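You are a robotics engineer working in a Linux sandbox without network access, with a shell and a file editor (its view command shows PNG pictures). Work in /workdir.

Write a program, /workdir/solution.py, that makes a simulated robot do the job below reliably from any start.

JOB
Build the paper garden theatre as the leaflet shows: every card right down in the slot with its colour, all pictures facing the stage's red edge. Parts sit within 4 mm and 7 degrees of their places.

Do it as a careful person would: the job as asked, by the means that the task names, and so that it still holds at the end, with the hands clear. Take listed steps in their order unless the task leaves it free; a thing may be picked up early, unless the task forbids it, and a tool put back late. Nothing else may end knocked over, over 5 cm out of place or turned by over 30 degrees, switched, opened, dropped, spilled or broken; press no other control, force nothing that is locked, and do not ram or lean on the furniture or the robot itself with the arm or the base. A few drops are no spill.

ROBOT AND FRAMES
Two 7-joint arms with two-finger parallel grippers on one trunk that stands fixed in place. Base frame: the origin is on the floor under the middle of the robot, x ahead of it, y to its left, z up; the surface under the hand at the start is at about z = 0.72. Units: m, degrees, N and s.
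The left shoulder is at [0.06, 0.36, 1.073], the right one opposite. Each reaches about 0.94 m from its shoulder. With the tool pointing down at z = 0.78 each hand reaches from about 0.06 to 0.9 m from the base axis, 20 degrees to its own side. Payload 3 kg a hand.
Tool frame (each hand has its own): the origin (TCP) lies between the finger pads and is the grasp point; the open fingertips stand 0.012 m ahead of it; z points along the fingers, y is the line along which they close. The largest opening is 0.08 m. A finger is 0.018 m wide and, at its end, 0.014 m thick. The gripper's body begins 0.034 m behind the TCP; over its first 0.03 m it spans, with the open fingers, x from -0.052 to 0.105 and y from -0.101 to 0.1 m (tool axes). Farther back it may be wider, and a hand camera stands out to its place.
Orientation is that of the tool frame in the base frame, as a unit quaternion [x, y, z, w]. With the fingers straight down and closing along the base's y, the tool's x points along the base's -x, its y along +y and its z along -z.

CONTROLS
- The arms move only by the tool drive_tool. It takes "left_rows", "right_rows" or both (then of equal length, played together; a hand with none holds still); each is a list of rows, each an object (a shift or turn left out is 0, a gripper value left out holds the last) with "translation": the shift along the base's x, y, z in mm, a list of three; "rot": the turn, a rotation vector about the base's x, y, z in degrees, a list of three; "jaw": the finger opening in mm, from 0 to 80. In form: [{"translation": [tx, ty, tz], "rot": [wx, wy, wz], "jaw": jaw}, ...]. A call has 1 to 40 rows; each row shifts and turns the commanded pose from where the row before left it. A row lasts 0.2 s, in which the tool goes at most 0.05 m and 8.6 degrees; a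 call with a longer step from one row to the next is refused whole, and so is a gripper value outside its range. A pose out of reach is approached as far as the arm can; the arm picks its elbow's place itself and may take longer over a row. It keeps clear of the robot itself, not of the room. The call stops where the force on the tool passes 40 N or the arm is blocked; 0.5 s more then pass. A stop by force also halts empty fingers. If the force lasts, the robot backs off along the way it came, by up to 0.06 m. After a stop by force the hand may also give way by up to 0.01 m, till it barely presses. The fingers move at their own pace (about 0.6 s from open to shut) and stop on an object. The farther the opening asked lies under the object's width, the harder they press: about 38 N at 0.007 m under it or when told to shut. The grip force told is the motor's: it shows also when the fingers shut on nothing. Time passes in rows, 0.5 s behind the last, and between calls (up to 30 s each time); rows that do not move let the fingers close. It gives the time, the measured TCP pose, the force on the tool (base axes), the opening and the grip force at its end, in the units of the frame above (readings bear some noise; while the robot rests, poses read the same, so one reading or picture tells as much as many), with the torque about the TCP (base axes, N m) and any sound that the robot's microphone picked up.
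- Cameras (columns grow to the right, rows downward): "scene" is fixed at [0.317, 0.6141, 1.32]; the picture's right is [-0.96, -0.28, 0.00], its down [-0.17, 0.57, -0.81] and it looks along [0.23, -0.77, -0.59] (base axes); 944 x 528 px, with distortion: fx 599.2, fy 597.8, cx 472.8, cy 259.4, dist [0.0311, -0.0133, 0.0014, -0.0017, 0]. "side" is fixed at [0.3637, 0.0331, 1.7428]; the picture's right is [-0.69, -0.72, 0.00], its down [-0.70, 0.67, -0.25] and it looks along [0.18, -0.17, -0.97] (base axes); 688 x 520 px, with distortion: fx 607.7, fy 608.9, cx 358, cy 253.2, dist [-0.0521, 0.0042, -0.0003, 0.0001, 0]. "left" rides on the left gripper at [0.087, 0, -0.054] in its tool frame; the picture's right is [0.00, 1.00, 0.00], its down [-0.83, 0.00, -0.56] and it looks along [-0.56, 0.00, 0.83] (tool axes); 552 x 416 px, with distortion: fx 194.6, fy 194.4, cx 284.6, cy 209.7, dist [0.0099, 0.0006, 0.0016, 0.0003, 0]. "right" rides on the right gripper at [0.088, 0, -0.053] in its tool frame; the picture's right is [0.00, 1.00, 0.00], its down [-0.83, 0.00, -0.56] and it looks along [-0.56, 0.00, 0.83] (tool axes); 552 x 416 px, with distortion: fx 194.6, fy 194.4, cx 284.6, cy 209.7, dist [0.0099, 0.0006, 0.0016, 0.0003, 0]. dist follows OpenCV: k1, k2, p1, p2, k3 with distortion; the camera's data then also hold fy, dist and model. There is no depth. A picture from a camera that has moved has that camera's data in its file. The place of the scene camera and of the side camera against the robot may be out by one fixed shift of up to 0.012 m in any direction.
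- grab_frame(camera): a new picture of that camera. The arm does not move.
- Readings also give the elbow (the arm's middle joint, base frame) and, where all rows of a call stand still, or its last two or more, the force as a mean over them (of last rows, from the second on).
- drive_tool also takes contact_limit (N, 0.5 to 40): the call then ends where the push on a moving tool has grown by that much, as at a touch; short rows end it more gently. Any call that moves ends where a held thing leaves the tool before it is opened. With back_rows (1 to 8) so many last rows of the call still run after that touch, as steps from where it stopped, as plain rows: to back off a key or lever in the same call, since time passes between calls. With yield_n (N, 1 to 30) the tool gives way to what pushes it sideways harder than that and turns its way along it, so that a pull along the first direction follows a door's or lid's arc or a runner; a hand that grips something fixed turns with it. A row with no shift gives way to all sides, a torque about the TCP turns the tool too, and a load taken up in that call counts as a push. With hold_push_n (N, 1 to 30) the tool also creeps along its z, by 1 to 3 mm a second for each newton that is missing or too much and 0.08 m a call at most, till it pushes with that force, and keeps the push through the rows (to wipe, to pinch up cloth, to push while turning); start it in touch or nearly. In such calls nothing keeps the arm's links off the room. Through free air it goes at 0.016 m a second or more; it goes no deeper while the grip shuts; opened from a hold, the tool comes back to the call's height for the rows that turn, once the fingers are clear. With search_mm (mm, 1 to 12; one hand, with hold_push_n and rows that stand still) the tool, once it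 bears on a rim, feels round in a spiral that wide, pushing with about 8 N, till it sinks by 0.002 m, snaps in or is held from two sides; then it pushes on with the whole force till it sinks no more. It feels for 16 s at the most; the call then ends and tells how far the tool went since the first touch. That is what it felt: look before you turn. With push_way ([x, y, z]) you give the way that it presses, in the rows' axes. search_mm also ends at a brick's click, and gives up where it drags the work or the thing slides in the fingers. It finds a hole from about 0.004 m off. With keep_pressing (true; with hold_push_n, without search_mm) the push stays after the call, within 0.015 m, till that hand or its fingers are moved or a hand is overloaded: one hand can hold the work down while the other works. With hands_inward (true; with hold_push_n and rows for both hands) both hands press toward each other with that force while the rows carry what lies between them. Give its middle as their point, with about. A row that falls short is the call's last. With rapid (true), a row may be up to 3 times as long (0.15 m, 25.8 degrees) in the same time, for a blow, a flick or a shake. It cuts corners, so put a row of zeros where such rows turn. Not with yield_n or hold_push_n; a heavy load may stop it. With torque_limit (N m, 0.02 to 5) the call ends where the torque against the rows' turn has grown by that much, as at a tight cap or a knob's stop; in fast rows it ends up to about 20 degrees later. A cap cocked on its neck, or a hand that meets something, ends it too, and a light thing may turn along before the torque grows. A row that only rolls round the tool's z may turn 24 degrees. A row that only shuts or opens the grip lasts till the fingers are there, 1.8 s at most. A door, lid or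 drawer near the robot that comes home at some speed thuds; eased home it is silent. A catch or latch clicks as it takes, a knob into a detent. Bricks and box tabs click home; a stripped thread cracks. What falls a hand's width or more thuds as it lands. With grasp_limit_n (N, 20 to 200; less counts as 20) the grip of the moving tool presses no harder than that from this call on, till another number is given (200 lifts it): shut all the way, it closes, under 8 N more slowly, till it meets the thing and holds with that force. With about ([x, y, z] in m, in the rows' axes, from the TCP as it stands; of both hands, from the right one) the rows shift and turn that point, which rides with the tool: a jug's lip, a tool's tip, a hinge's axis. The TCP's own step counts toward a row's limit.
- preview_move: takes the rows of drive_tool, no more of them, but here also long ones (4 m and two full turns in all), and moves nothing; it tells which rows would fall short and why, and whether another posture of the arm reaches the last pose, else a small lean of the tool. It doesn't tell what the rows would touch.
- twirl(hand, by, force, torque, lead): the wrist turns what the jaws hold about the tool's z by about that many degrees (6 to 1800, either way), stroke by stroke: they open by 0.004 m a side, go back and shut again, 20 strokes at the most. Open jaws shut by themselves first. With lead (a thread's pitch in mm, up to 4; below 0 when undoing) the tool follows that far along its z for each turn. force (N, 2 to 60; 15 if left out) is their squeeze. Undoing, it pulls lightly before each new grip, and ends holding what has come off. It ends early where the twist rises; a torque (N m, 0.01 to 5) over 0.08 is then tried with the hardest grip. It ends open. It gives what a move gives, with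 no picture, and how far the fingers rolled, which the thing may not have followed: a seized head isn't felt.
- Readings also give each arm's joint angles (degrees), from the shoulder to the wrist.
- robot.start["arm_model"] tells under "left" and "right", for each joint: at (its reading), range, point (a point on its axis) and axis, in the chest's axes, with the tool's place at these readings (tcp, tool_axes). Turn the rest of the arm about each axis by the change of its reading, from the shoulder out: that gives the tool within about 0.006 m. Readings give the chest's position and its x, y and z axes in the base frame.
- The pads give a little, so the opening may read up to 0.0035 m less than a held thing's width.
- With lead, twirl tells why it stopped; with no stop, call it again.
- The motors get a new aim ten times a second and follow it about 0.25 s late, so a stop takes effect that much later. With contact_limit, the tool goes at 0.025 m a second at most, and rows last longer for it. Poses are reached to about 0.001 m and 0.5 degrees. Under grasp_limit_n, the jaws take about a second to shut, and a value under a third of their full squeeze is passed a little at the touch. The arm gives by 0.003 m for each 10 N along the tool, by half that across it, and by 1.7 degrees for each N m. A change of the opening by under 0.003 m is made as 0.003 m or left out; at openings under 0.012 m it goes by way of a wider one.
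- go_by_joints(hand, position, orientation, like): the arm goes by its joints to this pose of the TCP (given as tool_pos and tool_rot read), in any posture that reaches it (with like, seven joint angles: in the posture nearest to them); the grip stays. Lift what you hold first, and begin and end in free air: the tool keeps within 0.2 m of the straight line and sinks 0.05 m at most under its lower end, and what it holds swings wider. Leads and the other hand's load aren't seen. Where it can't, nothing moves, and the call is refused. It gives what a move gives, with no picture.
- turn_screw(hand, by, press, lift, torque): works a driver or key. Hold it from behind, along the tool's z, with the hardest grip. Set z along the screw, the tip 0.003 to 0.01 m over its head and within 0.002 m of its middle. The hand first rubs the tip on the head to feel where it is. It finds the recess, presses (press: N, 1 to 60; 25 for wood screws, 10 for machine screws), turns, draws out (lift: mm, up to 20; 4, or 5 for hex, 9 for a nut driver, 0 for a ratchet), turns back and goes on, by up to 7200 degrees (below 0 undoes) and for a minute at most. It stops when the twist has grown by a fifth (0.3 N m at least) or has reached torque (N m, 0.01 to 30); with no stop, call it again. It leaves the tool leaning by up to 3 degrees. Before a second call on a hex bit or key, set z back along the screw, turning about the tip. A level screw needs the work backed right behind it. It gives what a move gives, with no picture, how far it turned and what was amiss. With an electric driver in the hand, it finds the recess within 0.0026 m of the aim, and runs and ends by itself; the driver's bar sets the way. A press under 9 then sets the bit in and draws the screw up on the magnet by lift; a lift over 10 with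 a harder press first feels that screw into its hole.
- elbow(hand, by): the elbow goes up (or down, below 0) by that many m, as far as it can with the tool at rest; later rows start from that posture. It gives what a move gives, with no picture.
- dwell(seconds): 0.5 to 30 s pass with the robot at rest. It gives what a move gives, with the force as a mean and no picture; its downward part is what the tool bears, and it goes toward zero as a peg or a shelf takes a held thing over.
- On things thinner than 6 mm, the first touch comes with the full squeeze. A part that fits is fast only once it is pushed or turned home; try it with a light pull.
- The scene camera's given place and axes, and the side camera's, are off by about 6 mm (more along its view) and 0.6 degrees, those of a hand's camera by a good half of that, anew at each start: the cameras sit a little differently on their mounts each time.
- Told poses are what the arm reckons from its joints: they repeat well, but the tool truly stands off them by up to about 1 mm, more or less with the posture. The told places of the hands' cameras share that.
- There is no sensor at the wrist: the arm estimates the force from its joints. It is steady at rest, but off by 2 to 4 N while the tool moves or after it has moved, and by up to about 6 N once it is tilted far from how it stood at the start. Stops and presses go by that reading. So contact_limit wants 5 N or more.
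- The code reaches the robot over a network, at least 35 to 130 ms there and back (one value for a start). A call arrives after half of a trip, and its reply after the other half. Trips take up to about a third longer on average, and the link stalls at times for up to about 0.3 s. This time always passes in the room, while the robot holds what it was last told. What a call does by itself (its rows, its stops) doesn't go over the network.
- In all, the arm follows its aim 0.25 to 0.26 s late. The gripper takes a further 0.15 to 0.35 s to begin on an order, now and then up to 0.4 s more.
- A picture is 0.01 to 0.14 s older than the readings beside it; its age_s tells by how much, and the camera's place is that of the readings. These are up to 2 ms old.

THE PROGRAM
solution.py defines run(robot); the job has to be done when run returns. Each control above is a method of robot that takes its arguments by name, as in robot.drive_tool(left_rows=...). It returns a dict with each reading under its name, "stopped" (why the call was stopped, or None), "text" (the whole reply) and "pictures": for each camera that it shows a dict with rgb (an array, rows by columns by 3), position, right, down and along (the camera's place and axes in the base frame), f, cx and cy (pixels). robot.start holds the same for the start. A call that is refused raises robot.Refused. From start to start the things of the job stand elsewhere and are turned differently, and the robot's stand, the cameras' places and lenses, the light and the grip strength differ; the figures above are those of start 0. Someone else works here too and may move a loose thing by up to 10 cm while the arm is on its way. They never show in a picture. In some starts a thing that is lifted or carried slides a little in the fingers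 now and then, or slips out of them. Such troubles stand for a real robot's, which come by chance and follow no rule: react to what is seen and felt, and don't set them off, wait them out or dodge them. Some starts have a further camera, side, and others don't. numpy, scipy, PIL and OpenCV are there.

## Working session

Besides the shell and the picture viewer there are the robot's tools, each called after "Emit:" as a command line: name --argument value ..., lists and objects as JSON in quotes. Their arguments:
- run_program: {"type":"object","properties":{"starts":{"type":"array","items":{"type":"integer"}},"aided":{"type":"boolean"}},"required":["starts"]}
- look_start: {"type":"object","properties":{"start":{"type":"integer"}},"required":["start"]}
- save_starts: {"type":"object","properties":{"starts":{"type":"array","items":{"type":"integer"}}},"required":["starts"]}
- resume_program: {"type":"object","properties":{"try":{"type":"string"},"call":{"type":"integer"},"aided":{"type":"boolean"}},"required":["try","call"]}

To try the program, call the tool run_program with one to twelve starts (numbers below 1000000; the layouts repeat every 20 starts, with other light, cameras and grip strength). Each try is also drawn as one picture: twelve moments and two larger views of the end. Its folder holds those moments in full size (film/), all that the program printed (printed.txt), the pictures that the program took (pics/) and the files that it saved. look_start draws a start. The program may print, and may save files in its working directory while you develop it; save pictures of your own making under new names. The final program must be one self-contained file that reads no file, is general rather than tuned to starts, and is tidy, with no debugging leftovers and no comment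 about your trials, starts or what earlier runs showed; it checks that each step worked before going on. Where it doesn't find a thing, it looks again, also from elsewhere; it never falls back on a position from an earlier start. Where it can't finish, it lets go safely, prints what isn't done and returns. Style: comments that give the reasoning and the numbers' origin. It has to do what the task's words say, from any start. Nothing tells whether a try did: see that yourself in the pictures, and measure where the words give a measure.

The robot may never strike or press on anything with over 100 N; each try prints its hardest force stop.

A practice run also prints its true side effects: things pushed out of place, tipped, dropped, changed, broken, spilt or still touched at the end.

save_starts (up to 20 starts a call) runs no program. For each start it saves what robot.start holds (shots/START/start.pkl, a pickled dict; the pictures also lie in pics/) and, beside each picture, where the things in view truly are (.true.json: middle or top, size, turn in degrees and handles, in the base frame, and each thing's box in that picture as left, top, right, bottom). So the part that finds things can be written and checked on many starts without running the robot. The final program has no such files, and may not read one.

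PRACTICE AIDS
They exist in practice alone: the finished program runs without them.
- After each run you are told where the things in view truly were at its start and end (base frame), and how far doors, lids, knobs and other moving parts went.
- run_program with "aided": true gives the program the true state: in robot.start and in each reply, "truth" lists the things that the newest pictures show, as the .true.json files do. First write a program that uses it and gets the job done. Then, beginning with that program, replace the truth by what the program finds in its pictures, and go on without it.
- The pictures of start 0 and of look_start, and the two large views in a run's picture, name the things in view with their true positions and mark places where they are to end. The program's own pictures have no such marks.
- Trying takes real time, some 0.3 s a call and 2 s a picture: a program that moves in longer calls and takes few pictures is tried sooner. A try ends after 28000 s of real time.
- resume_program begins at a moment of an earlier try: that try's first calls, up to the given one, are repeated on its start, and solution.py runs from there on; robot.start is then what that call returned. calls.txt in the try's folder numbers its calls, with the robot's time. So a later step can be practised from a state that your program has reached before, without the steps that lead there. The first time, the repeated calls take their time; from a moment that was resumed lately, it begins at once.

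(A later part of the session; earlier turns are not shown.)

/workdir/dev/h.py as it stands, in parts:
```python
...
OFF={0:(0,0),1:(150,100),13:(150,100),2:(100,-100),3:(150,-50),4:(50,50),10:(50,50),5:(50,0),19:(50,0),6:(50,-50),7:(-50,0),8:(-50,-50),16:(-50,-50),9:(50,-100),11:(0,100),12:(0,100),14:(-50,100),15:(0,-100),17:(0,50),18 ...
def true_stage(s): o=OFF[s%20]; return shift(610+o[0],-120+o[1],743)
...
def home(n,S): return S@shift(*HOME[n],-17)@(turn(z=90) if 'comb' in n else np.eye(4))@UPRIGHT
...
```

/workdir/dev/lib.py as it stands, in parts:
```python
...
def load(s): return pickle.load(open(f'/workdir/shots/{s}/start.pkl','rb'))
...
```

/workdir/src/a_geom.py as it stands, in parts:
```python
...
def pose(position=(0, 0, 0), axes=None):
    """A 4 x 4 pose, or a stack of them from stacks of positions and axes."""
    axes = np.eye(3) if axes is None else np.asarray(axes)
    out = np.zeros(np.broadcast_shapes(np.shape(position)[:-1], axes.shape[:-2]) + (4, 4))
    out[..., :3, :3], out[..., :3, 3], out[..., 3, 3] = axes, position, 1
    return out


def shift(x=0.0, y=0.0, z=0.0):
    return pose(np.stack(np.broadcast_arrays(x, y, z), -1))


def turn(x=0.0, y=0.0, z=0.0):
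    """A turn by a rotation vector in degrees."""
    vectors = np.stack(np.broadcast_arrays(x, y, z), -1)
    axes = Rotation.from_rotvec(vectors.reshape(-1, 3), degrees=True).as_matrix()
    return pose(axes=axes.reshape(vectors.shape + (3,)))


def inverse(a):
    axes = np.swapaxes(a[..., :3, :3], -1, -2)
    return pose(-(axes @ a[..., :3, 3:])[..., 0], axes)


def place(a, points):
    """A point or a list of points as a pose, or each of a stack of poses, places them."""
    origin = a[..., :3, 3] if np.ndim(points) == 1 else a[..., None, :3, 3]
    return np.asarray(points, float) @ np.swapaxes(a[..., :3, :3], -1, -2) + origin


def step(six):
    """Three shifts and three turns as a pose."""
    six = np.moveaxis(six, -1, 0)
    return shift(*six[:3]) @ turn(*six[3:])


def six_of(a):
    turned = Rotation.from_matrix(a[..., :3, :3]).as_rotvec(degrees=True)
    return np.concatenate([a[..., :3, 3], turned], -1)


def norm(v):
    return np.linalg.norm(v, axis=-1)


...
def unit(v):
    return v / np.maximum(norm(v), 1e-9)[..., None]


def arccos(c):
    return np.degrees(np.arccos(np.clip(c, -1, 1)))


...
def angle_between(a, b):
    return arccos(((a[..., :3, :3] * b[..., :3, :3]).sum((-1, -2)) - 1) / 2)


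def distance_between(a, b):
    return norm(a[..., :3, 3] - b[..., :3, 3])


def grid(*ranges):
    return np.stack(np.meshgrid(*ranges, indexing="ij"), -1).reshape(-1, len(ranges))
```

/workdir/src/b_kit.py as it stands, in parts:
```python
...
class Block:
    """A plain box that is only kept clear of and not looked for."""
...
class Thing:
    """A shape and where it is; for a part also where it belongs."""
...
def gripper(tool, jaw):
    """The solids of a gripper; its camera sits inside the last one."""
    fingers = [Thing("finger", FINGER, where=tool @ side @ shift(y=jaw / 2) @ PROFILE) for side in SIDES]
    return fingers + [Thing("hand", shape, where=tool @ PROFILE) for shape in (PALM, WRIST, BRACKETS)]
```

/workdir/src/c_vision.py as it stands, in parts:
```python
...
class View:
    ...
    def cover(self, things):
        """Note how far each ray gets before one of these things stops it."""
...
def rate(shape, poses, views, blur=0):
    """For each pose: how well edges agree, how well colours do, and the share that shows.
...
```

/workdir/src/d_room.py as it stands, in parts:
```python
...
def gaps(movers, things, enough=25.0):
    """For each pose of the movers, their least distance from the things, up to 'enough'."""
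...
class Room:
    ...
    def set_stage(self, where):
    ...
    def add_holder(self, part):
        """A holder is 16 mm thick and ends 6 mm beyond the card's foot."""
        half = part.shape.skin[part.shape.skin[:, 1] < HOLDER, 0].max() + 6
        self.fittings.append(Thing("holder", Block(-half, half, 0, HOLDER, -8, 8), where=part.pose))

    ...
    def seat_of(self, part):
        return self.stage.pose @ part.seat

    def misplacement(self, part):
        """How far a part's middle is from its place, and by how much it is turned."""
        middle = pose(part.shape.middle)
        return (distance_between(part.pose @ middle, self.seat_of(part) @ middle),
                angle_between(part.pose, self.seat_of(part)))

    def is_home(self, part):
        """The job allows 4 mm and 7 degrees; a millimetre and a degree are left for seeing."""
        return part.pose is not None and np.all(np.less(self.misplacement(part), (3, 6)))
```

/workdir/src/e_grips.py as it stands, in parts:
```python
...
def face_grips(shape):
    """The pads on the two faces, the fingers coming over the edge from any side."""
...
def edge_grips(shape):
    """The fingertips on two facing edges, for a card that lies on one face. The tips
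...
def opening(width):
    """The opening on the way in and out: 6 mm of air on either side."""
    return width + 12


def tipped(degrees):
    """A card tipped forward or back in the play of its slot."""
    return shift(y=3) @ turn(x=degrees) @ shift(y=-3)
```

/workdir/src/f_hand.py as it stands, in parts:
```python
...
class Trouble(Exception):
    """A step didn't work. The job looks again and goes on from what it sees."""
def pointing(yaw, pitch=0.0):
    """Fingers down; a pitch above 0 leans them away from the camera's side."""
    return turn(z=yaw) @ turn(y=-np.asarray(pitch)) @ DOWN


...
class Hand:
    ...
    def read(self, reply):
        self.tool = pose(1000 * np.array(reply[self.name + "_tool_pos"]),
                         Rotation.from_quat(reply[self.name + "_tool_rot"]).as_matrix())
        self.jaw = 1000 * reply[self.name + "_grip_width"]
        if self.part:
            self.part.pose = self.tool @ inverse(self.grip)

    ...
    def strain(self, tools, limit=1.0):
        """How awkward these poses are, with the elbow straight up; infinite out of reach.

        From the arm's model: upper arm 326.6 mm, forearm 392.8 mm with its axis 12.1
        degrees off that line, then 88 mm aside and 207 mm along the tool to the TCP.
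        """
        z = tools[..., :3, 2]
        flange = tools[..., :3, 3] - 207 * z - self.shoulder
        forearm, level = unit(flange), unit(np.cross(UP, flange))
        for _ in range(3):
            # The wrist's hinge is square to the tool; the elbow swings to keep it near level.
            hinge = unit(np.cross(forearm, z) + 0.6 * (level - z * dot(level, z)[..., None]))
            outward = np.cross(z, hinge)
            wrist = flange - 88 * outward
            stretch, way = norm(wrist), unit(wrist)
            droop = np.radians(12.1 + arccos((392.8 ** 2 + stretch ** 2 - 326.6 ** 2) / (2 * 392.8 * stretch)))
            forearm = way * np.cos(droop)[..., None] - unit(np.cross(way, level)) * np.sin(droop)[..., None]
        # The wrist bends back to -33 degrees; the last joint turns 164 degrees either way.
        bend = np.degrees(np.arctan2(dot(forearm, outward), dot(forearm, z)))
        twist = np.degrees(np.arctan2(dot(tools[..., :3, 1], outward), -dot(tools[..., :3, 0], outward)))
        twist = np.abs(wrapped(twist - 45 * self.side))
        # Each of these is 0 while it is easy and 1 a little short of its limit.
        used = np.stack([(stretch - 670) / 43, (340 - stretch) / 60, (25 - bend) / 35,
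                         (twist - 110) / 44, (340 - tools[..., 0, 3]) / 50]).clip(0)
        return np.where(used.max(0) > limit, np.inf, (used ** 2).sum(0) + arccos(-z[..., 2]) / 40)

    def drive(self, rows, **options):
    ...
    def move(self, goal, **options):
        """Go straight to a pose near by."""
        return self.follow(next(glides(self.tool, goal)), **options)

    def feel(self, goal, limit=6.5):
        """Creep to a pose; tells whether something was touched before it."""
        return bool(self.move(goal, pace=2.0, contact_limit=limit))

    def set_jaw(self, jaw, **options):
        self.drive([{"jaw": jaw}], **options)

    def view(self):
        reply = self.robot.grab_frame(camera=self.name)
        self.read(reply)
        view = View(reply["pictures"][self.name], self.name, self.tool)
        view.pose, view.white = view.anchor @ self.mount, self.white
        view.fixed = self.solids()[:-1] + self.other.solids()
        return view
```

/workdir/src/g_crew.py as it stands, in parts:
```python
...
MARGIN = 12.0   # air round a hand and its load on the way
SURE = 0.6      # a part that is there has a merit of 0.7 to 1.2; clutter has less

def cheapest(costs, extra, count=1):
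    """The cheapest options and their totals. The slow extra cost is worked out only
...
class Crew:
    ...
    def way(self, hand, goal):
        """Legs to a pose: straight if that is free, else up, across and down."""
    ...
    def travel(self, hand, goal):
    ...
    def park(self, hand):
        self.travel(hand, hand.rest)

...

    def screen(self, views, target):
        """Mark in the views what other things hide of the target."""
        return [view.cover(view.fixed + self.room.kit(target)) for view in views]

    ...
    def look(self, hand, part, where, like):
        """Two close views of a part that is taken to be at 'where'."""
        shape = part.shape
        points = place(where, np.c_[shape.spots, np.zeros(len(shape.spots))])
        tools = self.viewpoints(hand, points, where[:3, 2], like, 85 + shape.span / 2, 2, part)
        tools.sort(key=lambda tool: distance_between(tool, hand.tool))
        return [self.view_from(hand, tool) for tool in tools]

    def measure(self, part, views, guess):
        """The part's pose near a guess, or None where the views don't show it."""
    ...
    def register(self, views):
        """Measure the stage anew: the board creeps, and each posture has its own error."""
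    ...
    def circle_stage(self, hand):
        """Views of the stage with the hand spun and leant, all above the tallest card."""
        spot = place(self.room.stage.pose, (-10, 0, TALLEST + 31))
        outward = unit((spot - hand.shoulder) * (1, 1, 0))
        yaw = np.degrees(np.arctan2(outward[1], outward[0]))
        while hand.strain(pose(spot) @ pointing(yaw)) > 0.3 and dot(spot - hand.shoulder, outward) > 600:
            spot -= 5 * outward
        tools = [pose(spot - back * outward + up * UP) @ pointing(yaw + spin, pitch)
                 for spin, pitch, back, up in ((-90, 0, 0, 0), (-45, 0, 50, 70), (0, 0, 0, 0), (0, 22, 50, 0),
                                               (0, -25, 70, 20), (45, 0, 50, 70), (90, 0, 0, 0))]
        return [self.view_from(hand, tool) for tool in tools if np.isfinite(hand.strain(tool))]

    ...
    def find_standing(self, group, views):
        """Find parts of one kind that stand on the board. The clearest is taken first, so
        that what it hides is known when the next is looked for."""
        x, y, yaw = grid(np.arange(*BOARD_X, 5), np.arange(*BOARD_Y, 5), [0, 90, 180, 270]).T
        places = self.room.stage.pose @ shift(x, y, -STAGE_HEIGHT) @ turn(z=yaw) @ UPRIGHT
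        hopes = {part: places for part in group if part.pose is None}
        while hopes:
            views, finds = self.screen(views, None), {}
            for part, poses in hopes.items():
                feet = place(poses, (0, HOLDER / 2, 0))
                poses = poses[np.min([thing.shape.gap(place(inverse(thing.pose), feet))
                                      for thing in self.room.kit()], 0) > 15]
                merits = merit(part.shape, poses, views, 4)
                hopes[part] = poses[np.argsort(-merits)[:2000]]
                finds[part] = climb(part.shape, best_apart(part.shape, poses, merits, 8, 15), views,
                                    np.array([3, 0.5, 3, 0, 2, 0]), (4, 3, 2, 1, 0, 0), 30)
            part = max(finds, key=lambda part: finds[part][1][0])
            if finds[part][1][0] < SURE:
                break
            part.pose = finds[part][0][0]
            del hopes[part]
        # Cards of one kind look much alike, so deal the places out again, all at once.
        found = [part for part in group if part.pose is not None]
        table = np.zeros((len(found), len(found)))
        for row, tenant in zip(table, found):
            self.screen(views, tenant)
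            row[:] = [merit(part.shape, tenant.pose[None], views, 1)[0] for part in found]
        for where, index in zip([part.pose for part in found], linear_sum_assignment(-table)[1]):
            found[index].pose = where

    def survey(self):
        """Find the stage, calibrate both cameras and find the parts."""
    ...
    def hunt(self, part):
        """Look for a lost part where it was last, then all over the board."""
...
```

View /workdir/v/a.png

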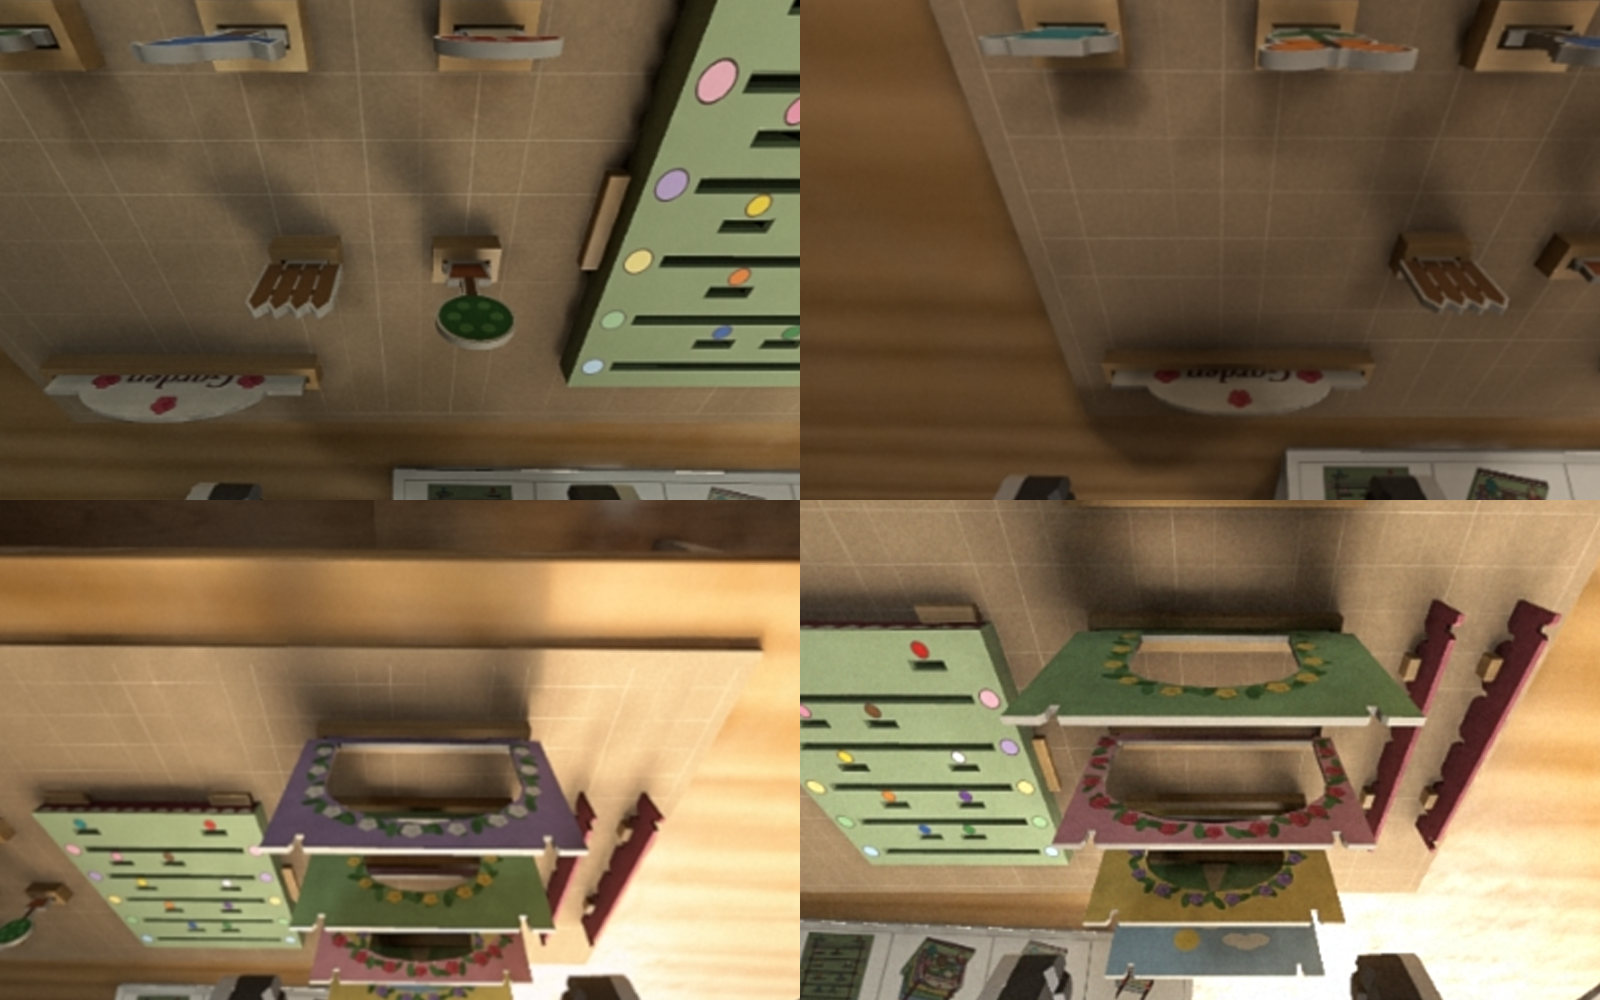

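```bash
cd /workdir; python3 - <<'EOF'
s=open('src/g_crew.py').read()
s=s.replace('''    def screen(self, views, target):
        """Mark in the views what other things hide of the target."""
        return [view.cover(view.fixed + self.room.kit(target)) for view in views]''','''    def screen(self, views, target, *more):
        """Mark in the views what other things hide of the target."""
        return [view.cover(view.fixed + self.room.kit(target) + list(more)) for view in views]''')
s=s.replace("[0, 90, 180, 270]).T\n        places","[0, 90]).T\n        places")
s=s.replace('''        while hopes:
            views, finds = self.screen(views, None), {}
''','''        # Wherever a card stands, a holder hides its foot.
        holders = Thing("holders", Block(*BOARD_X, *BOARD_Y, 0, HOLDER + 2),
                        where=self.room.stage.pose @ shift(z=-STAGE_HEIGHT))
        while hopes:
            views, finds = self.screen(views, None, holders), {}
''')
s=s.replace("            self.screen(views, tenant)\n","            self.screen(views, tenant, holders)\n")
s=s.replace("SURE = 0.6      # a part that is there has a merit of 0.7 to 1.2; clutter has less","SURE = 0.5      # a part that is there has a merit of 0.6 to 1.2; clutter has less")
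open('src/g_crew.py','w').write(s)
EOF
cat > src/h_route.py <<'EOF'


# ---------------------------------------------------------------------------
# Which hand takes a part how
# ---------------------------------------------------------------------------

STANDOFF = 55.0   # from here the fingers come straight in
LIFT = 25.0       # enough to be out of any slot

# One hand's hold on a part. 'tip' is by how much the part is tipped as it is taken,
# 'meeting' where the other hand presents it, if it comes from there.
Hold = namedtuple("Hold", "hand grip width tip meeting")


def crowding(air):
    """What it costs to have only so many mm of room."""
    return np.where(air < 2.2, np.inf, np.maximum(7 - air, 0) / 5)


class Site:
    """What each grip costs one hand where a part is taken or set."""

    def __init__(self, hand, part, where, grips, things, seating):
        # Out at arm's length a standing card may be tipped in the play of its slot.
        most = 9 if part.shape.span < 100 else 4.5
        self.all_tips = most * np.array([0, 1 / 3, -1 / 3, 2 / 3, -2 / 3, 1, -1])
        tools = (where @ tipped(self.all_tips))[:, None] @ grips.poses
        costs = (np.maximum(hand.strain(tools), hand.strain(shift(z=2 * LIFT) @ tools))
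                 + 2 * np.abs(self.all_tips)[:, None] / most)
        costs[1:, (grips.widths > CARD) | (where[2, 1] < 0.95)] = np.inf
        choice = costs.argmin(0), np.arange(len(grips.poses))
        self.tools, self.costs, self.tips = tools[choice], costs[choice], self.all_tips[choice[0]]
        self.widths, self.things, self.seating = grips.widths, things, seating
        self.known = np.full(len(self.costs), np.nan)

    def crowding(self, which):
        new = which[np.isnan(self.known[which])]
        if len(new):
            # Fingertips that take a card by its edges are meant to touch what it lies on.
            tools = self.tools[new] @ shift(z=-3.0 * (self.widths[new] > CARD))
            stages = [tools, shift(z=LIFT / 2) @ tools, shift(z=LIFT) @ tools]
            if not self.seating:
                stages += [tools @ shift(z=-STANDOFF / 2), tools @ shift(z=-STANDOFF)]
            jaws = np.tile(opening(self.widths[new]), len(stages))
            air = gaps(gripper(np.concatenate(stages), jaws), self.things, 7.0)
            self.known[new] = crowding(air.reshape(len(stages), -1).min(0))
        return self.known[which]


class Route:
    """The holds that bring a part from where it is to its seat: one if that can be, else
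    with one or two hand-overs, as for a card that lies flat and is first taken by its edges."""

    def __init__(self, crew, part, grips):
        self.room, self.part, self.grips = crew.room, part, grips
        self.things = crew.room.kit(part) + crew.room.furniture
        self.picks, self.seats = ({hand: Site(hand, part, where, grips, self.things, seating) for hand in crew.hands}
                                  for where, seating in ((part.pose, False), (crew.room.seat_of(part), True)))
        self.by_faces = np.where(grips.widths > CARD, np.inf, grips.costs)
        self.holds, self.tip = self.direct() or self.handed_over()

    def hold(self, hand, index, meeting=None):
        tip = self.picks[hand].tips[index] if meeting is None else 0.0
        return Hold(hand, self.grips.poses[index], self.grips.widths[index], tip, meeting)

    def direct(self):
        options = []
        for hand, pick in self.picks.items():
            seat = self.seats[hand]
            best, total = cheapest(self.by_faces + pick.costs + seat.costs,
                                   lambda i: pick.crowding(i) + seat.crowding(i))
            options += [(cost, [self.hold(hand, i)], seat.tips[i]) for i, cost in zip(best, total)]
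        return min(options, key=lambda option: option[0])[1:] if options else None

    def varied(self, costs, extra, count):
        """The cheapest grips that clearly differ from each other, with their totals."""
        costs, poses = costs.copy(), self.grips.poses
        for _ in range(count):
            best, total = cheapest(costs, extra)
            if not len(best):
                return
            yield best[0], total[0]
            costs[(distance_between(poses, poses[best[0]]) < self.part.shape.span / 8)
                  & (angle_between(poses, poses[best[0]]) < 25)] = np.inf

    def sharing(self, hold, which):
        """What it costs to take these grips while the other hand has its hold."""
        poses, giver = self.grips.poses[which], opening(hold.width)
        takers = gripper(np.concatenate([poses, poses @ shift(z=-20)]), opening(CARD))
        air = gaps(takers, gripper(hold.grip, giver) + gripper(hold.grip @ shift(z=-20), giver), 10.0)
        return crowding(air.reshape(2, -1).min(0) - 3)

    def meeting(self, hold, grip):
        """Where the two hands can meet with ease, over the free front of the board, each
        pointing toward the other; with what that costs."""
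        right, left = (hold.grip, grip)[::-hold.hand.side]
        across = unit(right[:3, 2] - left[:3, 2])
        down = unit(right[:3, 2] + left[:3, 2] + 0.01 * np.cross(across, right[:3, 1] + 0.1 * right[:3, 0]))
        frame = pose((right[:3, 3] + left[:3, 3]) / 2, np.c_[np.cross(down, across), across, -down])
        y, z, yaw, roll, pitch = grid([0, -50, 50], [130, 170, 210], [0, -25, 25], [0, -20, 20],
                                      np.arange(0, 360, 20)).T
        poses = (pose(place(self.room.stage.pose, np.c_[0 * y - 125, y, z]))
                 @ turn(z=yaw) @ turn(x=roll) @ turn(y=pitch) @ inverse(frame))
        costs = z / 300 + sum(np.maximum(hand.strain(poses @ g), hand.strain(poses @ g @ shift(z=-STANDOFF)))
                              for hand, g in ((hold.hand, hold.grip), (hold.hand.other, grip)))

        def cramped(i):
            movers = gripper(poses[i] @ hold.grip, 80) + gripper(poses[i] @ grip, 80)
            movers.append(Thing("load", self.part.shape, where=poses[i]))
            return np.where(gaps(movers, self.things) < 25, np.inf, 0)

        best, total = cheapest(costs, cramped)
        return (poses[best[0]], total[0]) if len(best) else (None, np.inf)

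    def onward(self, hold, total, last):
        """Holds in which the other hand can take over, and then seat the part if it is the last."""
        hand, seat = hold.hand.other, self.seats[hold.hand.other]
        # Fingers that point the same way can't both be there.
        costs = np.where(self.grips.poses[:, :3, 2] @ hold.grip[:3, 2] > 0.3, np.inf, self.by_faces)
        extra = lambda i: self.sharing(hold, i) + (seat.crowding(i) if last else 0)
        for index, cost in self.varied(costs + (seat.costs if last else 0), extra, 3 if last else 6):
            meeting, strain = self.meeting(hold, self.grips.poses[index])
            if meeting is not None:
                yield self.hold(hand, index, meeting), total + cost + strain / 2, seat.tips[index]

    def handed_over(self):
        firsts = [(self.hold(hand, index), cost) for hand, pick in self.picks.items()
                  for index, cost in self.varied(self.grips.costs + pick.costs, pick.crowding, 6)]
        firsts.sort(key=lambda first: first[1])
        options = [(total, [first, last], tip) for first, cost in firsts
                   for last, total, tip in self.onward(first, cost, True)]
        for first, cost in firsts:
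            if not options:
                options = [(total, [first, middle, last], tip)
                           for middle, more, _ in self.onward(first, cost, False)
                           for last, total, tip in self.onward(middle, more, True)]
        if not options:
            raise Trouble(f"there is no way to get the {self.part.name} from where it is into its slot")
        return min(options, key=lambda option: option[0])[1:]
EOF
cat > src/i_job.py <<'EOF'


# ---------------------------------------------------------------------------
# The job
# ---------------------------------------------------------------------------

TRIES = 8   # for each part


class Builder(Crew):

    def __init__(self, robot):
        super().__init__(robot)
        self.grips = {}

    def route(self, part):
        if part not in self.grips:
            self.grips[part] = Grips(*map(np.concatenate, zip(face_grips(part.shape), edge_grips(part.shape))))
        return Route(self, part, self.grips[part])

    def update(self, part, views):
        """Measure a part again; if it isn't where it was, it counts as lost."""
        part.last, part.pose = part.pose, self.measure(part, views, part.pose)
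        if part.pose is None:
            raise Trouble(f"the {part.name} is not where it was")

    def update_held(self, giver, views):
        """Measure a part in one hand from the other's views."""
        where = self.measure(giver.part, views, giver.part.pose)
        if where is None:
            raise Trouble(f"the {giver.part.name} doesn't show in the {giver.name} hand")
        giver.part.pose, giver.grip = where, inverse(where) @ giver.tool

    def take(self, part, hold, views):
        """Grip a part where it rests, or where the other hand holds it, and get it clear."""
        hand, giver = hold.hand, hold.hand.other
        aim = lambda: part.pose @ tipped(hold.tip) @ hold.grip
        self.travel(hand, aim() @ shift(z=-STANDOFF))
        # One more view from right before the grip makes up for changes since the others.
        views = views + [hand.view()]
        if giver.part:
            self.update_held(giver, views)
        else:
            self.update(part, views)
        goal, by_edges = aim(), hold.width > CARD
        hand.move(goal @ shift(z=-STANDOFF + 5), jaw=opening(hold.width), still=2)
        try:
            touched = hand.feel(goal @ shift(z=-6))
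            if not touched and by_edges:
                # Down to what it lies on, then back by as much as the arm gave at the touch.
                if hand.feel(goal @ shift(z=3), limit=5.0, pace=1.0):
                    hand.move(hand.tool @ shift(z=-1.5), still=2)
            elif touched or hand.feel(goal):
                raise Trouble(f"the fingers met something on their way to the {part.name}")
            # Edge to edge a card gets the lightest grip that there is.
            hand.set_jaw(0, grasp_limit_n=20 if by_edges else 200)
            if abs(hand.jaw - hold.width) > (6 if by_edges else 1.5):
                raise Trouble(f"the grip on the {part.name} is {hand.jaw:.1f} mm wide, not {hold.width:.1f}")
        except Trouble:
            self.let_go(hand, hold.width, goal @ shift(z=-STANDOFF))
            raise
        # The pads square the card up to them; what is left is its shift and turn between them.
        hand.grip = hold.grip @ step(six_of(inverse(goal) @ hand.tool) * (1, 0, 1, 0, 1, 0))
        hand.width = hold.width
        if giver.part:
            giver.part, hand.part = None, part
            self.let_go(giver, giver.width, giver.tool @ shift(z=-STANDOFF - 20))
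            self.park(giver)
        else:
            hand.part = part
            hand.move(shift(z=LIFT) @ hand.tool, pace=6.0)

    def let_go(self, hand, width, away):
        hand.part = None
        hand.drive([{"jaw": min(max(opening(width), hand.jaw + 8), 80)}, {}])
        hand.move(away, pace=12.0)
        if hand.jaw > opening(CARD) + 3:
            hand.set_jaw(opening(CARD))

    def correct_grip(self, hand):
        """See from the other hand how a part sits in this one, against the stage."""
        part, stage = hand.part, self.room.stage.pose
        try:
            views = self.look(hand.other, part, part.pose, hand.other.tool)
        finally:
            self.park(hand.other)
        tool = hand.tool
        if self.register(views):
            seen = self.measure(part, views, tool @ inverse(hand.grip))
            change = stage @ inverse(self.room.stage.pose)
            self.room.set_stage(stage)
            if seen is not None:
                slid = six_of(inverse(hand.grip) @ inverse(change @ seen) @ tool)
                hand.grip = hand.grip @ step(slid * (1, 0, 1, 0, 1, 0))

    def sink(self, hand, aim, heights):
        """Lower a part over its place, mending the sideways error at each height on the
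        way. Tells how far above its place it ends."""
        for height in heights:
            if hand.feel(shift(z=height) @ aim):
                break
        return hand.tool[2, 3] - aim[2, 3]

    def seat(self, hand, tip):
        """Set the held part into its slot and let go of it."""
        part, entry = hand.part, hand.part.entry
        aim = lambda: self.room.seat_of(part) @ tipped(tip) @ hand.grip
        self.travel(hand, shift(z=entry + 16) @ aim())
        if not self.register([hand.view()]):
            raise Trouble("the stage is not where it was")
        # A tipped card would jam when it leans by more than the slot's play; it drops
        # the rest of the way. A tab is in after 4 mm, a notch only in its second half.
        lowest = max(1.0, entry - 1 / np.tan(np.radians(abs(tip) + 0.1)))
        inside = max(9.0 if entry == TAB else 5.0, lowest + 1)
        # The slots take a card from 1 mm off across and 2 mm off along.
        for count, (along, across) in enumerate(((0, 0), (0, 0), (0, 1.2), (0, -1.2), (2.5, 0), (-2.5, 0),
                                                 (5, 0), (-5, 0), (2.5, 1.2), (-2.5, -1.2))):
            if count == 1 and part.shape.span > 100:
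                self.correct_grip(hand)
            goal = pose(self.room.seat_of(part)[:3, :3] @ (along, 0, across)) @ aim()
            if self.sink(hand, goal, (entry + 9, entry + 5, entry + 2, entry - 3, lowest)) < inside:
                self.let_go(hand, CARD, shift(z=STANDOFF - 10) @ hand.tool)
                part.pose = self.room.seat_of(part)
                return
            hand.move(shift(z=entry + 14) @ goal, pace=6.0)
        raise Trouble(f"the {part.name} doesn't go into its slot")

    def set_down(self, hand):
        """Put a held part back where it was taken, or gently onto the board's free front."""
        part = hand.part
        tools = [part.last @ hand.grip]
        for y in (0, -50, 50):
            for tool in (self.room.seat_of(part) @ hand.grip, hand.tool):
                spot = place(self.room.stage.pose, (-150, y, -STAGE_HEIGHT))
                card = place(tool @ inverse(hand.grip), part.shape.skin)
                tools.append(pose(spot - np.r_[card[:, :2].mean(0), card[:, 2].min()]) @ tool)
        for tool in tools:
            above = shift(z=LIFT) @ tool
            if np.isfinite(hand.strain(above)) and self.air(hand, above[None])[0] > 3:
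                self.travel(hand, above)
                self.sink(hand, tool, (15, 8, -2))
                self.let_go(hand, hand.width, hand.tool @ shift(z=-STANDOFF))
                return

    def install(self, part):
        """Bring one part home, and see that it is."""
        if part.pose is None:
            self.hunt(part)
        hand, route = None, self.route(part)
        # What a look shows may call for another grip, or for the other hand and its own look.
        for _ in range(2):
            first = route.holds[0]
            if first.hand is not hand:
                hand = first.hand
                self.park(hand.other)
                views = self.look(hand, part, part.pose, part.pose @ first.grip)
                self.update(part, views)
                if self.room.is_home(part):
                    return
                if distance_between(part.pose, part.last) > 3 or angle_between(part.pose, part.last) > 3:
                    route = self.route(part)
        self.take(part, route.holds[0], views)
        for hold in route.holds[1:]:
            giver, hand = hold.hand.other, hold.hand
            self.travel(giver, hold.meeting @ giver.grip)
            views = self.look(hand, part, part.pose, part.pose @ hold.grip)
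            self.update_held(giver, views)
            self.take(part, hold, views)
        self.seat(hand, route.tip)
        self.update(part, self.look(hand, part, part.pose, hand.tool))
        if not self.room.is_home(part):
            raise Trouble("the {} is {:.1f} mm and {:.1f} degrees off".format(part.name, *self.room.misplacement(part)))

    def recover(self):
        """Get both hands empty, so that the next try starts afresh."""
        for hand in self.hands:
            try:
                if hand.part:
                    self.set_down(hand)
            except Trouble as trouble:
                print(trouble)
            if not hand.part and hand.jaw < opening(CARD) - 3:
                hand.move(shift(z=LIFT) @ hand.tool, pace=12.0)
                hand.set_jaw(opening(CARD))

    def build(self):
        """Install the first part that isn't home, until all are or one has had its tries."""
        tries = dict.fromkeys(self.room.parts, 0)
        while True:
            part = next((part for part in self.room.parts if not self.room.is_home(part)), None)
            if part is None or tries[part] == TRIES:
                return
            tries[part] += 1
            try:
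                self.install(part)
            except Trouble as trouble:
                print(f"{trouble}; looking again")
                self.recover()


def run(robot):
    builder = Builder(robot)
    try:
        builder.survey()
        builder.build()
        for hand in builder.hands:
            builder.park(hand)
    except Trouble as trouble:
        print(trouble)
    left = [part.name for part in builder.room.parts if not builder.room.is_home(part)]
    print("Not done: " + ", ".join(left) if left else "The theatre is built.")
EOF
python3 - <<'EOF'
s=open('/workdir/src/f_hand.py').read()
s=s.replace("def feel(self, goal, limit=6.5):","def feel(self, goal, limit=6.5, pace=2.0):").replace("self.move(goal, pace=2.0, contact_limit=limit)","self.move(goal, pace=pace, contact_limit=limit)")
open('/workdir/src/f_hand.py','w').write(s)
EOF
cat > dev/t11.py <<'EOF'
exec(open('dev/h.py').read())
class R: start=pickle.load(open('shots/0/start.pkl','rb'))
B=Builder(R); parts=B.room.parts
for s in map(int,sys.argv[1:]):
    S=true_stage(s); B.room.stage.pose=None; B.room.set_stage(S)
    for p in parts: p.pose=home(p.name,S); B.room.add_holder(p)
    o=''; t=time.time()
    for p in parts:
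        try:
            r=B.route(p)
            o+=p.name[:4]+':'+'>'.join(f"{h.hand.name[0]}({h.grip[0,3]:.0f},{h.grip[1,3]:.0f},{np.degrees(np.arctan2(h.grip[0,2],-h.grip[1,2])):.0f}{'+' if h.grip[2,1]>0 else '-'})"+(f't{h.tip:.0f}' if h.tip else '') for h in r.holds)+(f'T{r.tip:.0f}' if r.tip else '')+' '
        except Trouble as e: o+=p.name+':NONE '
        p.pose=B.room.seat_of(p)
    print(s,OFF[s],round(time.time()-t),o,flush=True)
EOF
python3 dev/t11.py 0 1 3 7 & python3 dev/t11.py 2 18 14 15; wait
```

```text
2 (100, -100) 21 bird:r(0,43,0+) tree:r(0,49,0+) butt:r(0,55,0+) lupi:r(0,58,0+) tuli:r(-3,55,0+) dais:r(0,55,0+) wate:r(0,37,0+) toad:r(0,40,0+) rose:r(0,52,0+) gate:r(0,37,0+) back:r(38,88,0+) gree:r(0,109,0+) yell:r(0,109,0+) purp:r(0,109,0+) pink:r(0,109,0+) righ:r(-45,28,0-) left:r(-45,28,0-) sign:r(0,31,0+) 
0 (0, 0) 30 bird:r(0,43,0+) tree:r(0,49,0+) butt:r(0,55,0+) lupi:r(0,58,0+) tuli:r(-3,55,0+) dais:r(0,55,0+) wate:r(0,37,0+) toad:r(0,40,0+) rose:l(0,52,0-) gate:r(0,37,0+) back:r(0,88,0+) gree:r(0,109,0+) yell:r(0,109,0+) purp:r(0,109,0+) pink:r(0,109,0+) righ:r(-45,28,0-) left:l(45,28,0-) sign:r(0,31,0+) 
18 (150, 50) 10 bird:r(0,43,0+) tree:r(0,49,-10+) butt:r(0,55,0+) lupi:r(0,58,0+) tuli:r(-3,55,0+) dais:r(3,55,0+) wate:r(0,37,0+) toad:r(0,40,0+) rose:r(0,52,0+) gate:r(0,37,0+) back:l(-53,100,30+)T3 gree:r(23,109,0+) yell:l(-46,109,10-) purp:r(0,109,0+) pink:l(0,109,0-) righ:l(-45,28,10-) left:l(-45,28,0-) sign:r(0,31,0+) 
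14 (-50, 100) 12 bird:l(0,43,0-) tree:r(0,49,0+) butt:r(0,55,0+) lupi:r(0,58,0+)t-3 tuli:l(-3,55,0-) dais:r(-3,55,20+) wate:r(0,37,0+) toad:r(0,40,0+) rose:l(0,52,0-) gate:r(0,37,0+) back:l(0,88,0-) gree:r(0,109,0+) yell:r(0,109,0+) purp:r(0,109,0+) pink:r(0,109,0+) righ:l(45,28,0-) left:l(45,28,0-) sign:r(0,31,0+) 
1 (150, 100) 14 bird:r(0,43,0+)T6 tree:r(0,55,-20+)T3 butt:r(0,55,0+) lupi:r(0,55,0+)T3 tuli:r(-3,55,0+) dais:r(3,55,0+) wate:r(0,37,0+) toad:r(0,40,0+) rose:r(0,52,0+) gate:r(0,37,0+) back:l(-46,103,30-) gree:r(46,109,-10+) yell:l(-23,109,0-) purp:l(0,109,0-) pink:l(0,109,0-) righ:l(-45,28,0-) left:l(-45,28,0-) sign:r(0,31,0+) 
3 (150, -50) 8 bird:r(0,43,0+) tree:r(0,49,0+) butt:r(0,55,0+) lupi:r(0,58,0+) tuli:r(-3,55,0+) dais:r(0,55,0+) wate:r(0,37,0+) toad:r(0,40,0+) rose:r(0,52,0+) gate:r(0,37,0+) back:r(61,97,-30+)t4 gree:r(0,109,0+) yell:r(46,109,-10+) purp:r(0,109,0+) pink:r(0,109,0+) righ:r(-45,28,10-) left:l(-45,28,10-) sign:r(0,31,0+) 
15 (0, -100) 12 bird:r(0,43,0+) tree:r(0,49,0+) butt:r(0,55,0+) lupi:r(0,58,0+) tuli:r(-3,55,0+) dais:r(0,55,0+) wate:r(0,37,0+) toad:r(0,40,0+) rose:r(0,52,0+) gate:r(0,37,0+) back:r(0,88,0+) gree:r(0,109,0+) yell:r(0,109,0+) purp:r(0,109,0+) pink:r(0,109,0+) righ:r(45,28,0-) left:r(-45,28,0-) sign:r(0,31,0+) 
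7 (-50, 0) 20 bird:r(0,43,0+) tree:r(0,49,0+) butt:r(0,55,0+) lupi:r(0,58,0+) tuli:l(-3,55,0-) dais:r(3,55,0+)t-3 wate:r(0,37,0+) toad:r(0,40,0+) rose:l(0,52,0-) gate:r(0,37,0+) back:r(0,88,0+) gree:r(0,109,0+) yell:r(0,109,0+) purp:r(0,109,0+) pink:r(0,109,0+) righ:r(-45,28,0-) left:r(-45,28,0-) sign:r(0,31,0+) 
```

```bash
cd /workdir; python3 - <<'EOF'
s=open('src/f_hand.py').read()
s=s.replace("(25 - bend) / 35","(10 - bend) / 25")
s=s.replace("        return np.where(used.max(0) > limit, np.inf, (used ** 2).sum(0) + arccos(-z[..., 2]) / 40)",
"""        across = np.maximum(-self.side * tools[..., 1, 3] - 50, 0)
        return np.where(used.max(0) > limit, np.inf, (used ** 2).sum(0) + arccos(-z[..., 2]) / 40 + across / 300)""")
open('src/f_hand.py','w').write(s)
s=open('src/h_route.py').read()
s=s.replace("np.maximum(7 - air, 0) / 5","np.maximum(5.5 - air, 0) / 4")
open('src/h_route.py','w').write(s)
s=open('src/g_crew.py').read()
s=s.replace("while hand.strain(pose(spot) @ pointing(yaw)) > 0.3 and dot(spot - hand.shoulder, outward) > 600:","while dot(spot - hand.shoulder, outward) > 770:   # 40 mm short of full stretch")
open('src/g_crew.py','w').write(s)
EOF
ls runs/008_start12/pics | head -12 | tr '\n' ' '; python3 -c "
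import json;d=json.load(open('/workdir/shots/0/pics/000_side.true.json'));print([t['name'] for t in d['things']])"
cat > dev/wrap.py <<'EOF'


# ===== development wrapper =====
import pickle, time, traceback
np.set_printoptions(precision=1, suppress=True, linewidth=220)
LOG = open('log.txt', 'w'); T0 = time.time(); G = {'n': 0, 'truth': [], 'clock': 0, 'calls': 0, 'pics': 0}
def P(*a): print(f"[{G['calls']} {G['clock']:.0f}s {time.time()-T0:.0f}r]", *a, file=LOG, flush=True)
_print = print
def print(*a, **k):
    if k: return _print(*a, **k)
    P('PRINT', *a); _print(*a)
class Spy:
    def __init__(s, r): s.r = r; s.start = r.start; s.Refused = r.Refused
    def __getattr__(s, n):
        def call(**k):
            if n == 'drive_tool': inject(s, k)
            r = getattr(s.r, n)(**k); G['calls'] += 1; G['clock'] = r.get('clock', G['clock'])
            if r.get('truth'): G['truth'] = r['truth']
            if r.get('stopped') or r.get('sound'):
                h = 'left' if 'left_rows' in k else 'right'
                P('STOP', h, (r['stopped'] or '')[:95], r.get('sound'), np.array(r[h+'_tool_pos'])*1000, r[h+'_wrist_force'], r[h+'_grip_width'])
            G['last'] = r
            return r
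        return call
def inject(spy, k): pass
def truth_of(part, near):
    key = part.name.split()[-1]
    T = [t for t in G['truth'] if key in t['name']]
    if not T: return ''
    t = min(T, key=lambda t: norm(1000*np.array(t['centre'])-near))
    return f"err {near-1000*np.array(t['centre'])} true yaw {t['yaw']} tilt {t['tilt']} z {t['foot_top_z']}"
def around(cls, name, after):
    f = getattr(cls, name)
    def g(self, *a, **k):
        out = f(self, *a, **k); after(self, out, *a, **k); return out
    setattr(cls, name, g)
def dump(self, tag, views, **more):
    G['n'] += 1
    pickle.dump(dict(views=[v.dev for v in views], poses=[v.pose for v in views], stage=self.room.stage.pose,
        parts={p.name: p.pose for p in self.room.parts}, holders=[(f.shape.high[0], f.pose) for f in self.room.fittings[1:]], **more), open(f"m{G['n']:03d}_{tag}.pkl", 'wb'))
    return G['n']
def a_view(self, v):
    p = dict(G['last']['pictures'][self.name]); G['pics'] += 1
    cv2.imwrite(f"p{G['pics']:03d}.png", p.pop('rgb')[..., ::-1])
    v.dev = dict(n=G['pics'], cam=p, hand=self.name, tool=self.tool, jaw=self.jaw, white=self.white, other=(self.other.tool, self.other.jaw))
around(Hand, 'view', a_view)
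def a_measure(self, out, part, views, guess):
    w = guess if out is None else out
    e, c, vis = rate(part.shape, w[None], views); n = dump(self, 'measure', views, part=part.name, guess=guess, out=out)
    P('  measure', n, part.name, 'NONE' if out is None else six_of(inverse(guess) @ out), f'e{e[0]:.2f} c{c[0]:.2f} v{vis[0]:.2f}', truth_of(part, place(w, part.shape.middle)))
around(Crew, 'measure', a_measure)
def a_register(self, out, views):
    s = self.room.stage; n = dump(self, 'register', views)
    P('  register', n, out, np.round(six_of(s.pose), 2).tolist(), f'e{rate(s.shape, s.pose[None], views)[0][0]:.2f}')
around(Crew, 'register', a_register)
around(Crew, 'find_stage', lambda self, out: P('stage', six_of(self.room.stage.pose)))
around(Crew, 'calibrate', lambda self, out, hand, views: P('calib', dump(self, 'calib', views), hand.name, len(views), np.round(six_of(inverse(views[0].told_mount) @ hand.mount), 2).tolist(), np.round(six_of(self.room.stage.pose), 2).tolist(), np.round(hand.white, 2).tolist()))
around(Crew, 'find_standing', lambda self, out, group, views: P('standing', dump(self, 'standing', views), len(views), [(p.name[:5], None if p.pose is None else (inverse(self.room.stage.pose) @ p.pose)[:2, 3].round().tolist()) for p in group]))
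around(Builder, 'route', lambda self, r, part: P('route', part.name, ' > '.join(f"{h.hand.name}({h.grip[0,3]:.0f},{h.grip[1,3]:.0f}) z{h.grip[:3,2]} w{h.width:.0f} t{h.tip:.0f}" for h in r.holds), f'T{r.tip:.0f}'))
around(Builder, 'take', lambda self, out, part, hold, views: P('  took', part.name, f'jaw {hold.hand.jaw:.1f}', six_of(inverse(hold.grip) @ hold.hand.grip), G['last'][hold.hand.name+'_joint angles'], truth_of(part, place(part.pose, part.shape.middle))))
around(Builder, 'sink', lambda self, out, hand, aim, heights: P('  sink', f'{out:.1f}', (hand.tool-aim)[:2, 3], G['last'][hand.name+'_wrist_force'], truth_of(hand.part, place(hand.part.pose, hand.part.shape.middle))))
around(Builder, 'install', lambda self, out, part: P('HOME', part.name, np.array(self.room.misplacement(part))))
_run = run
def run(robot):
    try: _run(Spy(robot))
    except Exception:
        P(traceback.format_exc()); _print(traceback.format_exc()[-600:])
    P('END')
EOF
cat > dev/mk.sh <<'EOF'
#!/bin/bash
# mk.sh [extra dev files]: builds solution.py
cd /workdir; cat src/[0a-z]_*.py "$@" > solution.py; python3 -m py_compile solution.py; wc -l solution.py
EOF
chmod +x dev/mk.sh; dev/mk.sh dev/wrap.py
```

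```text
000_left.json 000_left.png 000_right.json 000_right.png 000_scene.json 000_scene.png 000_side.json 000_side.png 009_right.json 009_right.png 011_right.json 011_right.png ['card rose', 'card tulip', 'card daisy', 'card lupin', 'card toadstool', 'card bird', 'card butterfly', 'card watering can', 'card clipped tree', 'card gate', 'card backdrop', 'card arch', 'card arch', 'card arch', 'card arch', 'card comb']
1631 solution.py
```

Emit:
run_program --starts '[0,1]' --aided true

```text
start 0: the program ran to its end; ended at 8 s after 4 calls; force stops 0; side effects: none; picture: runs/009_start0/film.png
truly, at the start (base frame, m): card rose middle [0.465, -0.26, 0.756], turned -90.0 degrees; card tulip middle [0.465, -0.328, 0.757], turned -90.0 degrees; card daisy middle [0.465, -0.396, 0.757], turned -90.0 degrees; card lupin middle [0.465, -0.464, 0.758], turned -90.0 degrees; card toadstool middle [0.54, -0.26, 0.75], turned -90.0 degrees; card bird middle [0.54, -0.328, 0.753], turned -90.0 degrees; card butterfly middle [0.54, -0.396, 0.756], turned -90.0 degrees; card watering can middle [0.54, -0.464, 0.747], turned -90.0 degrees; card clipped tree middle [0.615, -0.26, 0.758], turned -90.0 degrees; card gate middle [0.615, -0.328, 0.749], turned -90.0 degrees; card backdrop middle [0.692, 0.08, 0.782], turned -90.0 degrees; card arch middle [0.518, 0.08, 0.782], turned -90.0 degrees; card arch middle [0.634, 0.08, 0.782], turned -90.0 degrees; card arch middle [0.46, 0.08, 0.782], turned -90.0 degrees; card arch middle [0.576, 0.08, 0.782], turned -90.0 degrees; card comb middle [0.58, 0.195, 0.742], turned 0.0 degrees
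truly, at the end (base frame, m): card rose middle [0.465, -0.26, 0.756], turned -90.0 degrees; card tulip middle [0.465, -0.328, 0.757], turned -90.0 degrees; card daisy middle [0.465, -0.396, 0.757], turned -90.0 degrees; card lupin middle [0.465, -0.464, 0.758], turned -90.0 degrees; card toadstool middle [0.54, -0.26, 0.75], turned -90.0 degrees; card bird middle [0.54, -0.328, 0.753], turned -90.0 degrees; card butterfly middle [0.54, -0.396, 0.756], turned -90.0 degrees; card watering can middle [0.54, -0.464, 0.747], turned -90.0 degrees; card clipped tree middle [0.615, -0.26, 0.758], turned -90.0 degrees; card gate middle [0.615, -0.328, 0.749], turned -90.0 degrees; card backdrop middle [0.692, 0.08, 0.782], turned -90.0 degrees; card arch middle [0.518, 0.08, 0.782], turned -90.0 degrees; card arch middle [0.634, 0.08, 0.782], turned -90.0 degrees; card arch middle [0.46, 0.08, 0.782], turned -90.0 degrees; card arch middle [0.576, 0.08, 0.782], turned -90.0 degrees; card comb middle [0.58, 0.195, 0.742], turned 0.0 degrees
  File "solution.py", line 1062, in find_stage
    view = self.view_from(hand, shift(*spot, 1060) @ pointing(0, -15))
  File "solution.py", line 986, in view_from
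    return hand.view()
           ~~~~~~~~~^^
  File "solution.py", line 1598, in g
    out = f(self, *a, **k); after(self, out, *a, **k); return out
  File "solution.py", line 894, in view
    self.read(reply)
    ~~~~~~~~~^^^^^^^
  File "solution.py", line 816, in read
    self.tool = pose(1000 * np.array(reply[self.name + "_tool_pos"]),
                                     ~~~~~^^^^^^^^^^^^^^^^^^^^^^^^^
KeyError: 'right_tool_pos'

start 1: the program ran to its end; ended at 8 s after 4 calls; force stops 0; side effects: none; picture: runs/009_start1/film.png
truly, at the start (base frame, m): card rose middle [0.615, -0.16, 0.756], turned -90.0 degrees; card tulip middle [0.615, -0.228, 0.757], turned -90.0 degrees; card daisy middle [0.615, -0.296, 0.757], turned -90.0 degrees; card lupin middle [0.615, -0.364, 0.758], turned -90.0 degrees; card toadstool middle [0.69, -0.16, 0.75], turned -90.0 degrees; card bird middle [0.69, -0.228, 0.753], turned -90.0 degrees; card butterfly middle [0.69, -0.296, 0.756], turned -90.0 degrees; card watering can middle [0.69, -0.364, 0.747], turned -90.0 degrees; card clipped tree middle [0.765, -0.16, 0.758], turned -90.0 degrees; card gate middle [0.765, -0.228, 0.749], turned -90.0 degrees; card backdrop middle [0.842, 0.18, 0.782], turned -90.0 degrees; card arch middle [0.668, 0.18, 0.782], turned -90.0 degrees; card arch middle [0.784, 0.18, 0.782], turned -90.0 degrees; card arch middle [0.61, 0.18, 0.782], turned -90.0 degrees; card arch middle [0.726, 0.18, 0.782], turned -90.0 degrees; card comb middle [0.73, 0.295, 0.742], turned 0.0 degrees
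truly, at the end (base frame, m): card rose middle [0.615, -0.16, 0.756], turned -90.0 degrees; card tulip middle [0.615, -0.228, 0.757], turned -90.0 degrees; card daisy middle [0.615, -0.296, 0.757], turned -90.0 degrees; card lupin middle [0.615, -0.364, 0.758], turned -90.0 degrees; card toadstool middle [0.69, -0.16, 0.75], turned -90.0 degrees; card bird middle [0.69, -0.228, 0.753], turned -90.0 degrees; card butterfly middle [0.69, -0.296, 0.756], turned -90.0 degrees; card watering can middle [0.69, -0.364, 0.747], turned -90.0 degrees; card clipped tree middle [0.765, -0.16, 0.758], turned -90.0 degrees; card gate middle [0.765, -0.228, 0.749], turned -90.0 degrees; card backdrop middle [0.842, 0.18, 0.782], turned -90.0 degrees; card arch middle [0.668, 0.18, 0.782], turned -90.0 degrees; card arch middle [0.784, 0.18, 0.782], turned -90.0 degrees; card arch middle [0.61, 0.18, 0.782], turned -90.0 degrees; card arch middle [0.726, 0.18, 0.782], turned -90.0 degrees; card comb middle [0.73, 0.295, 0.742], turned 0.0 degrees
  File "solution.py", line 1062, in find_stage
    view = self.view_from(hand, shift(*spot, 1060) @ pointing(0, -15))
  File "solution.py", line 986, in view_from
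    return hand.view()
           ~~~~~~~~~^^
  File "solution.py", line 1598, in g
    out = f(self, *a, **k); after(self, out, *a, **k); return out
  File "solution.py", line 894, in view
    self.read(reply)
    ~~~~~~~~~^^^^^^^
  File "solution.py", line 816, in read
    self.tool = pose(1000 * np.array(reply[self.name + "_tool_pos"]),
                                     ~~~~~^^^^^^^^^^^^^^^^^^^^^^^^^
KeyError: 'right_tool_pos'
```

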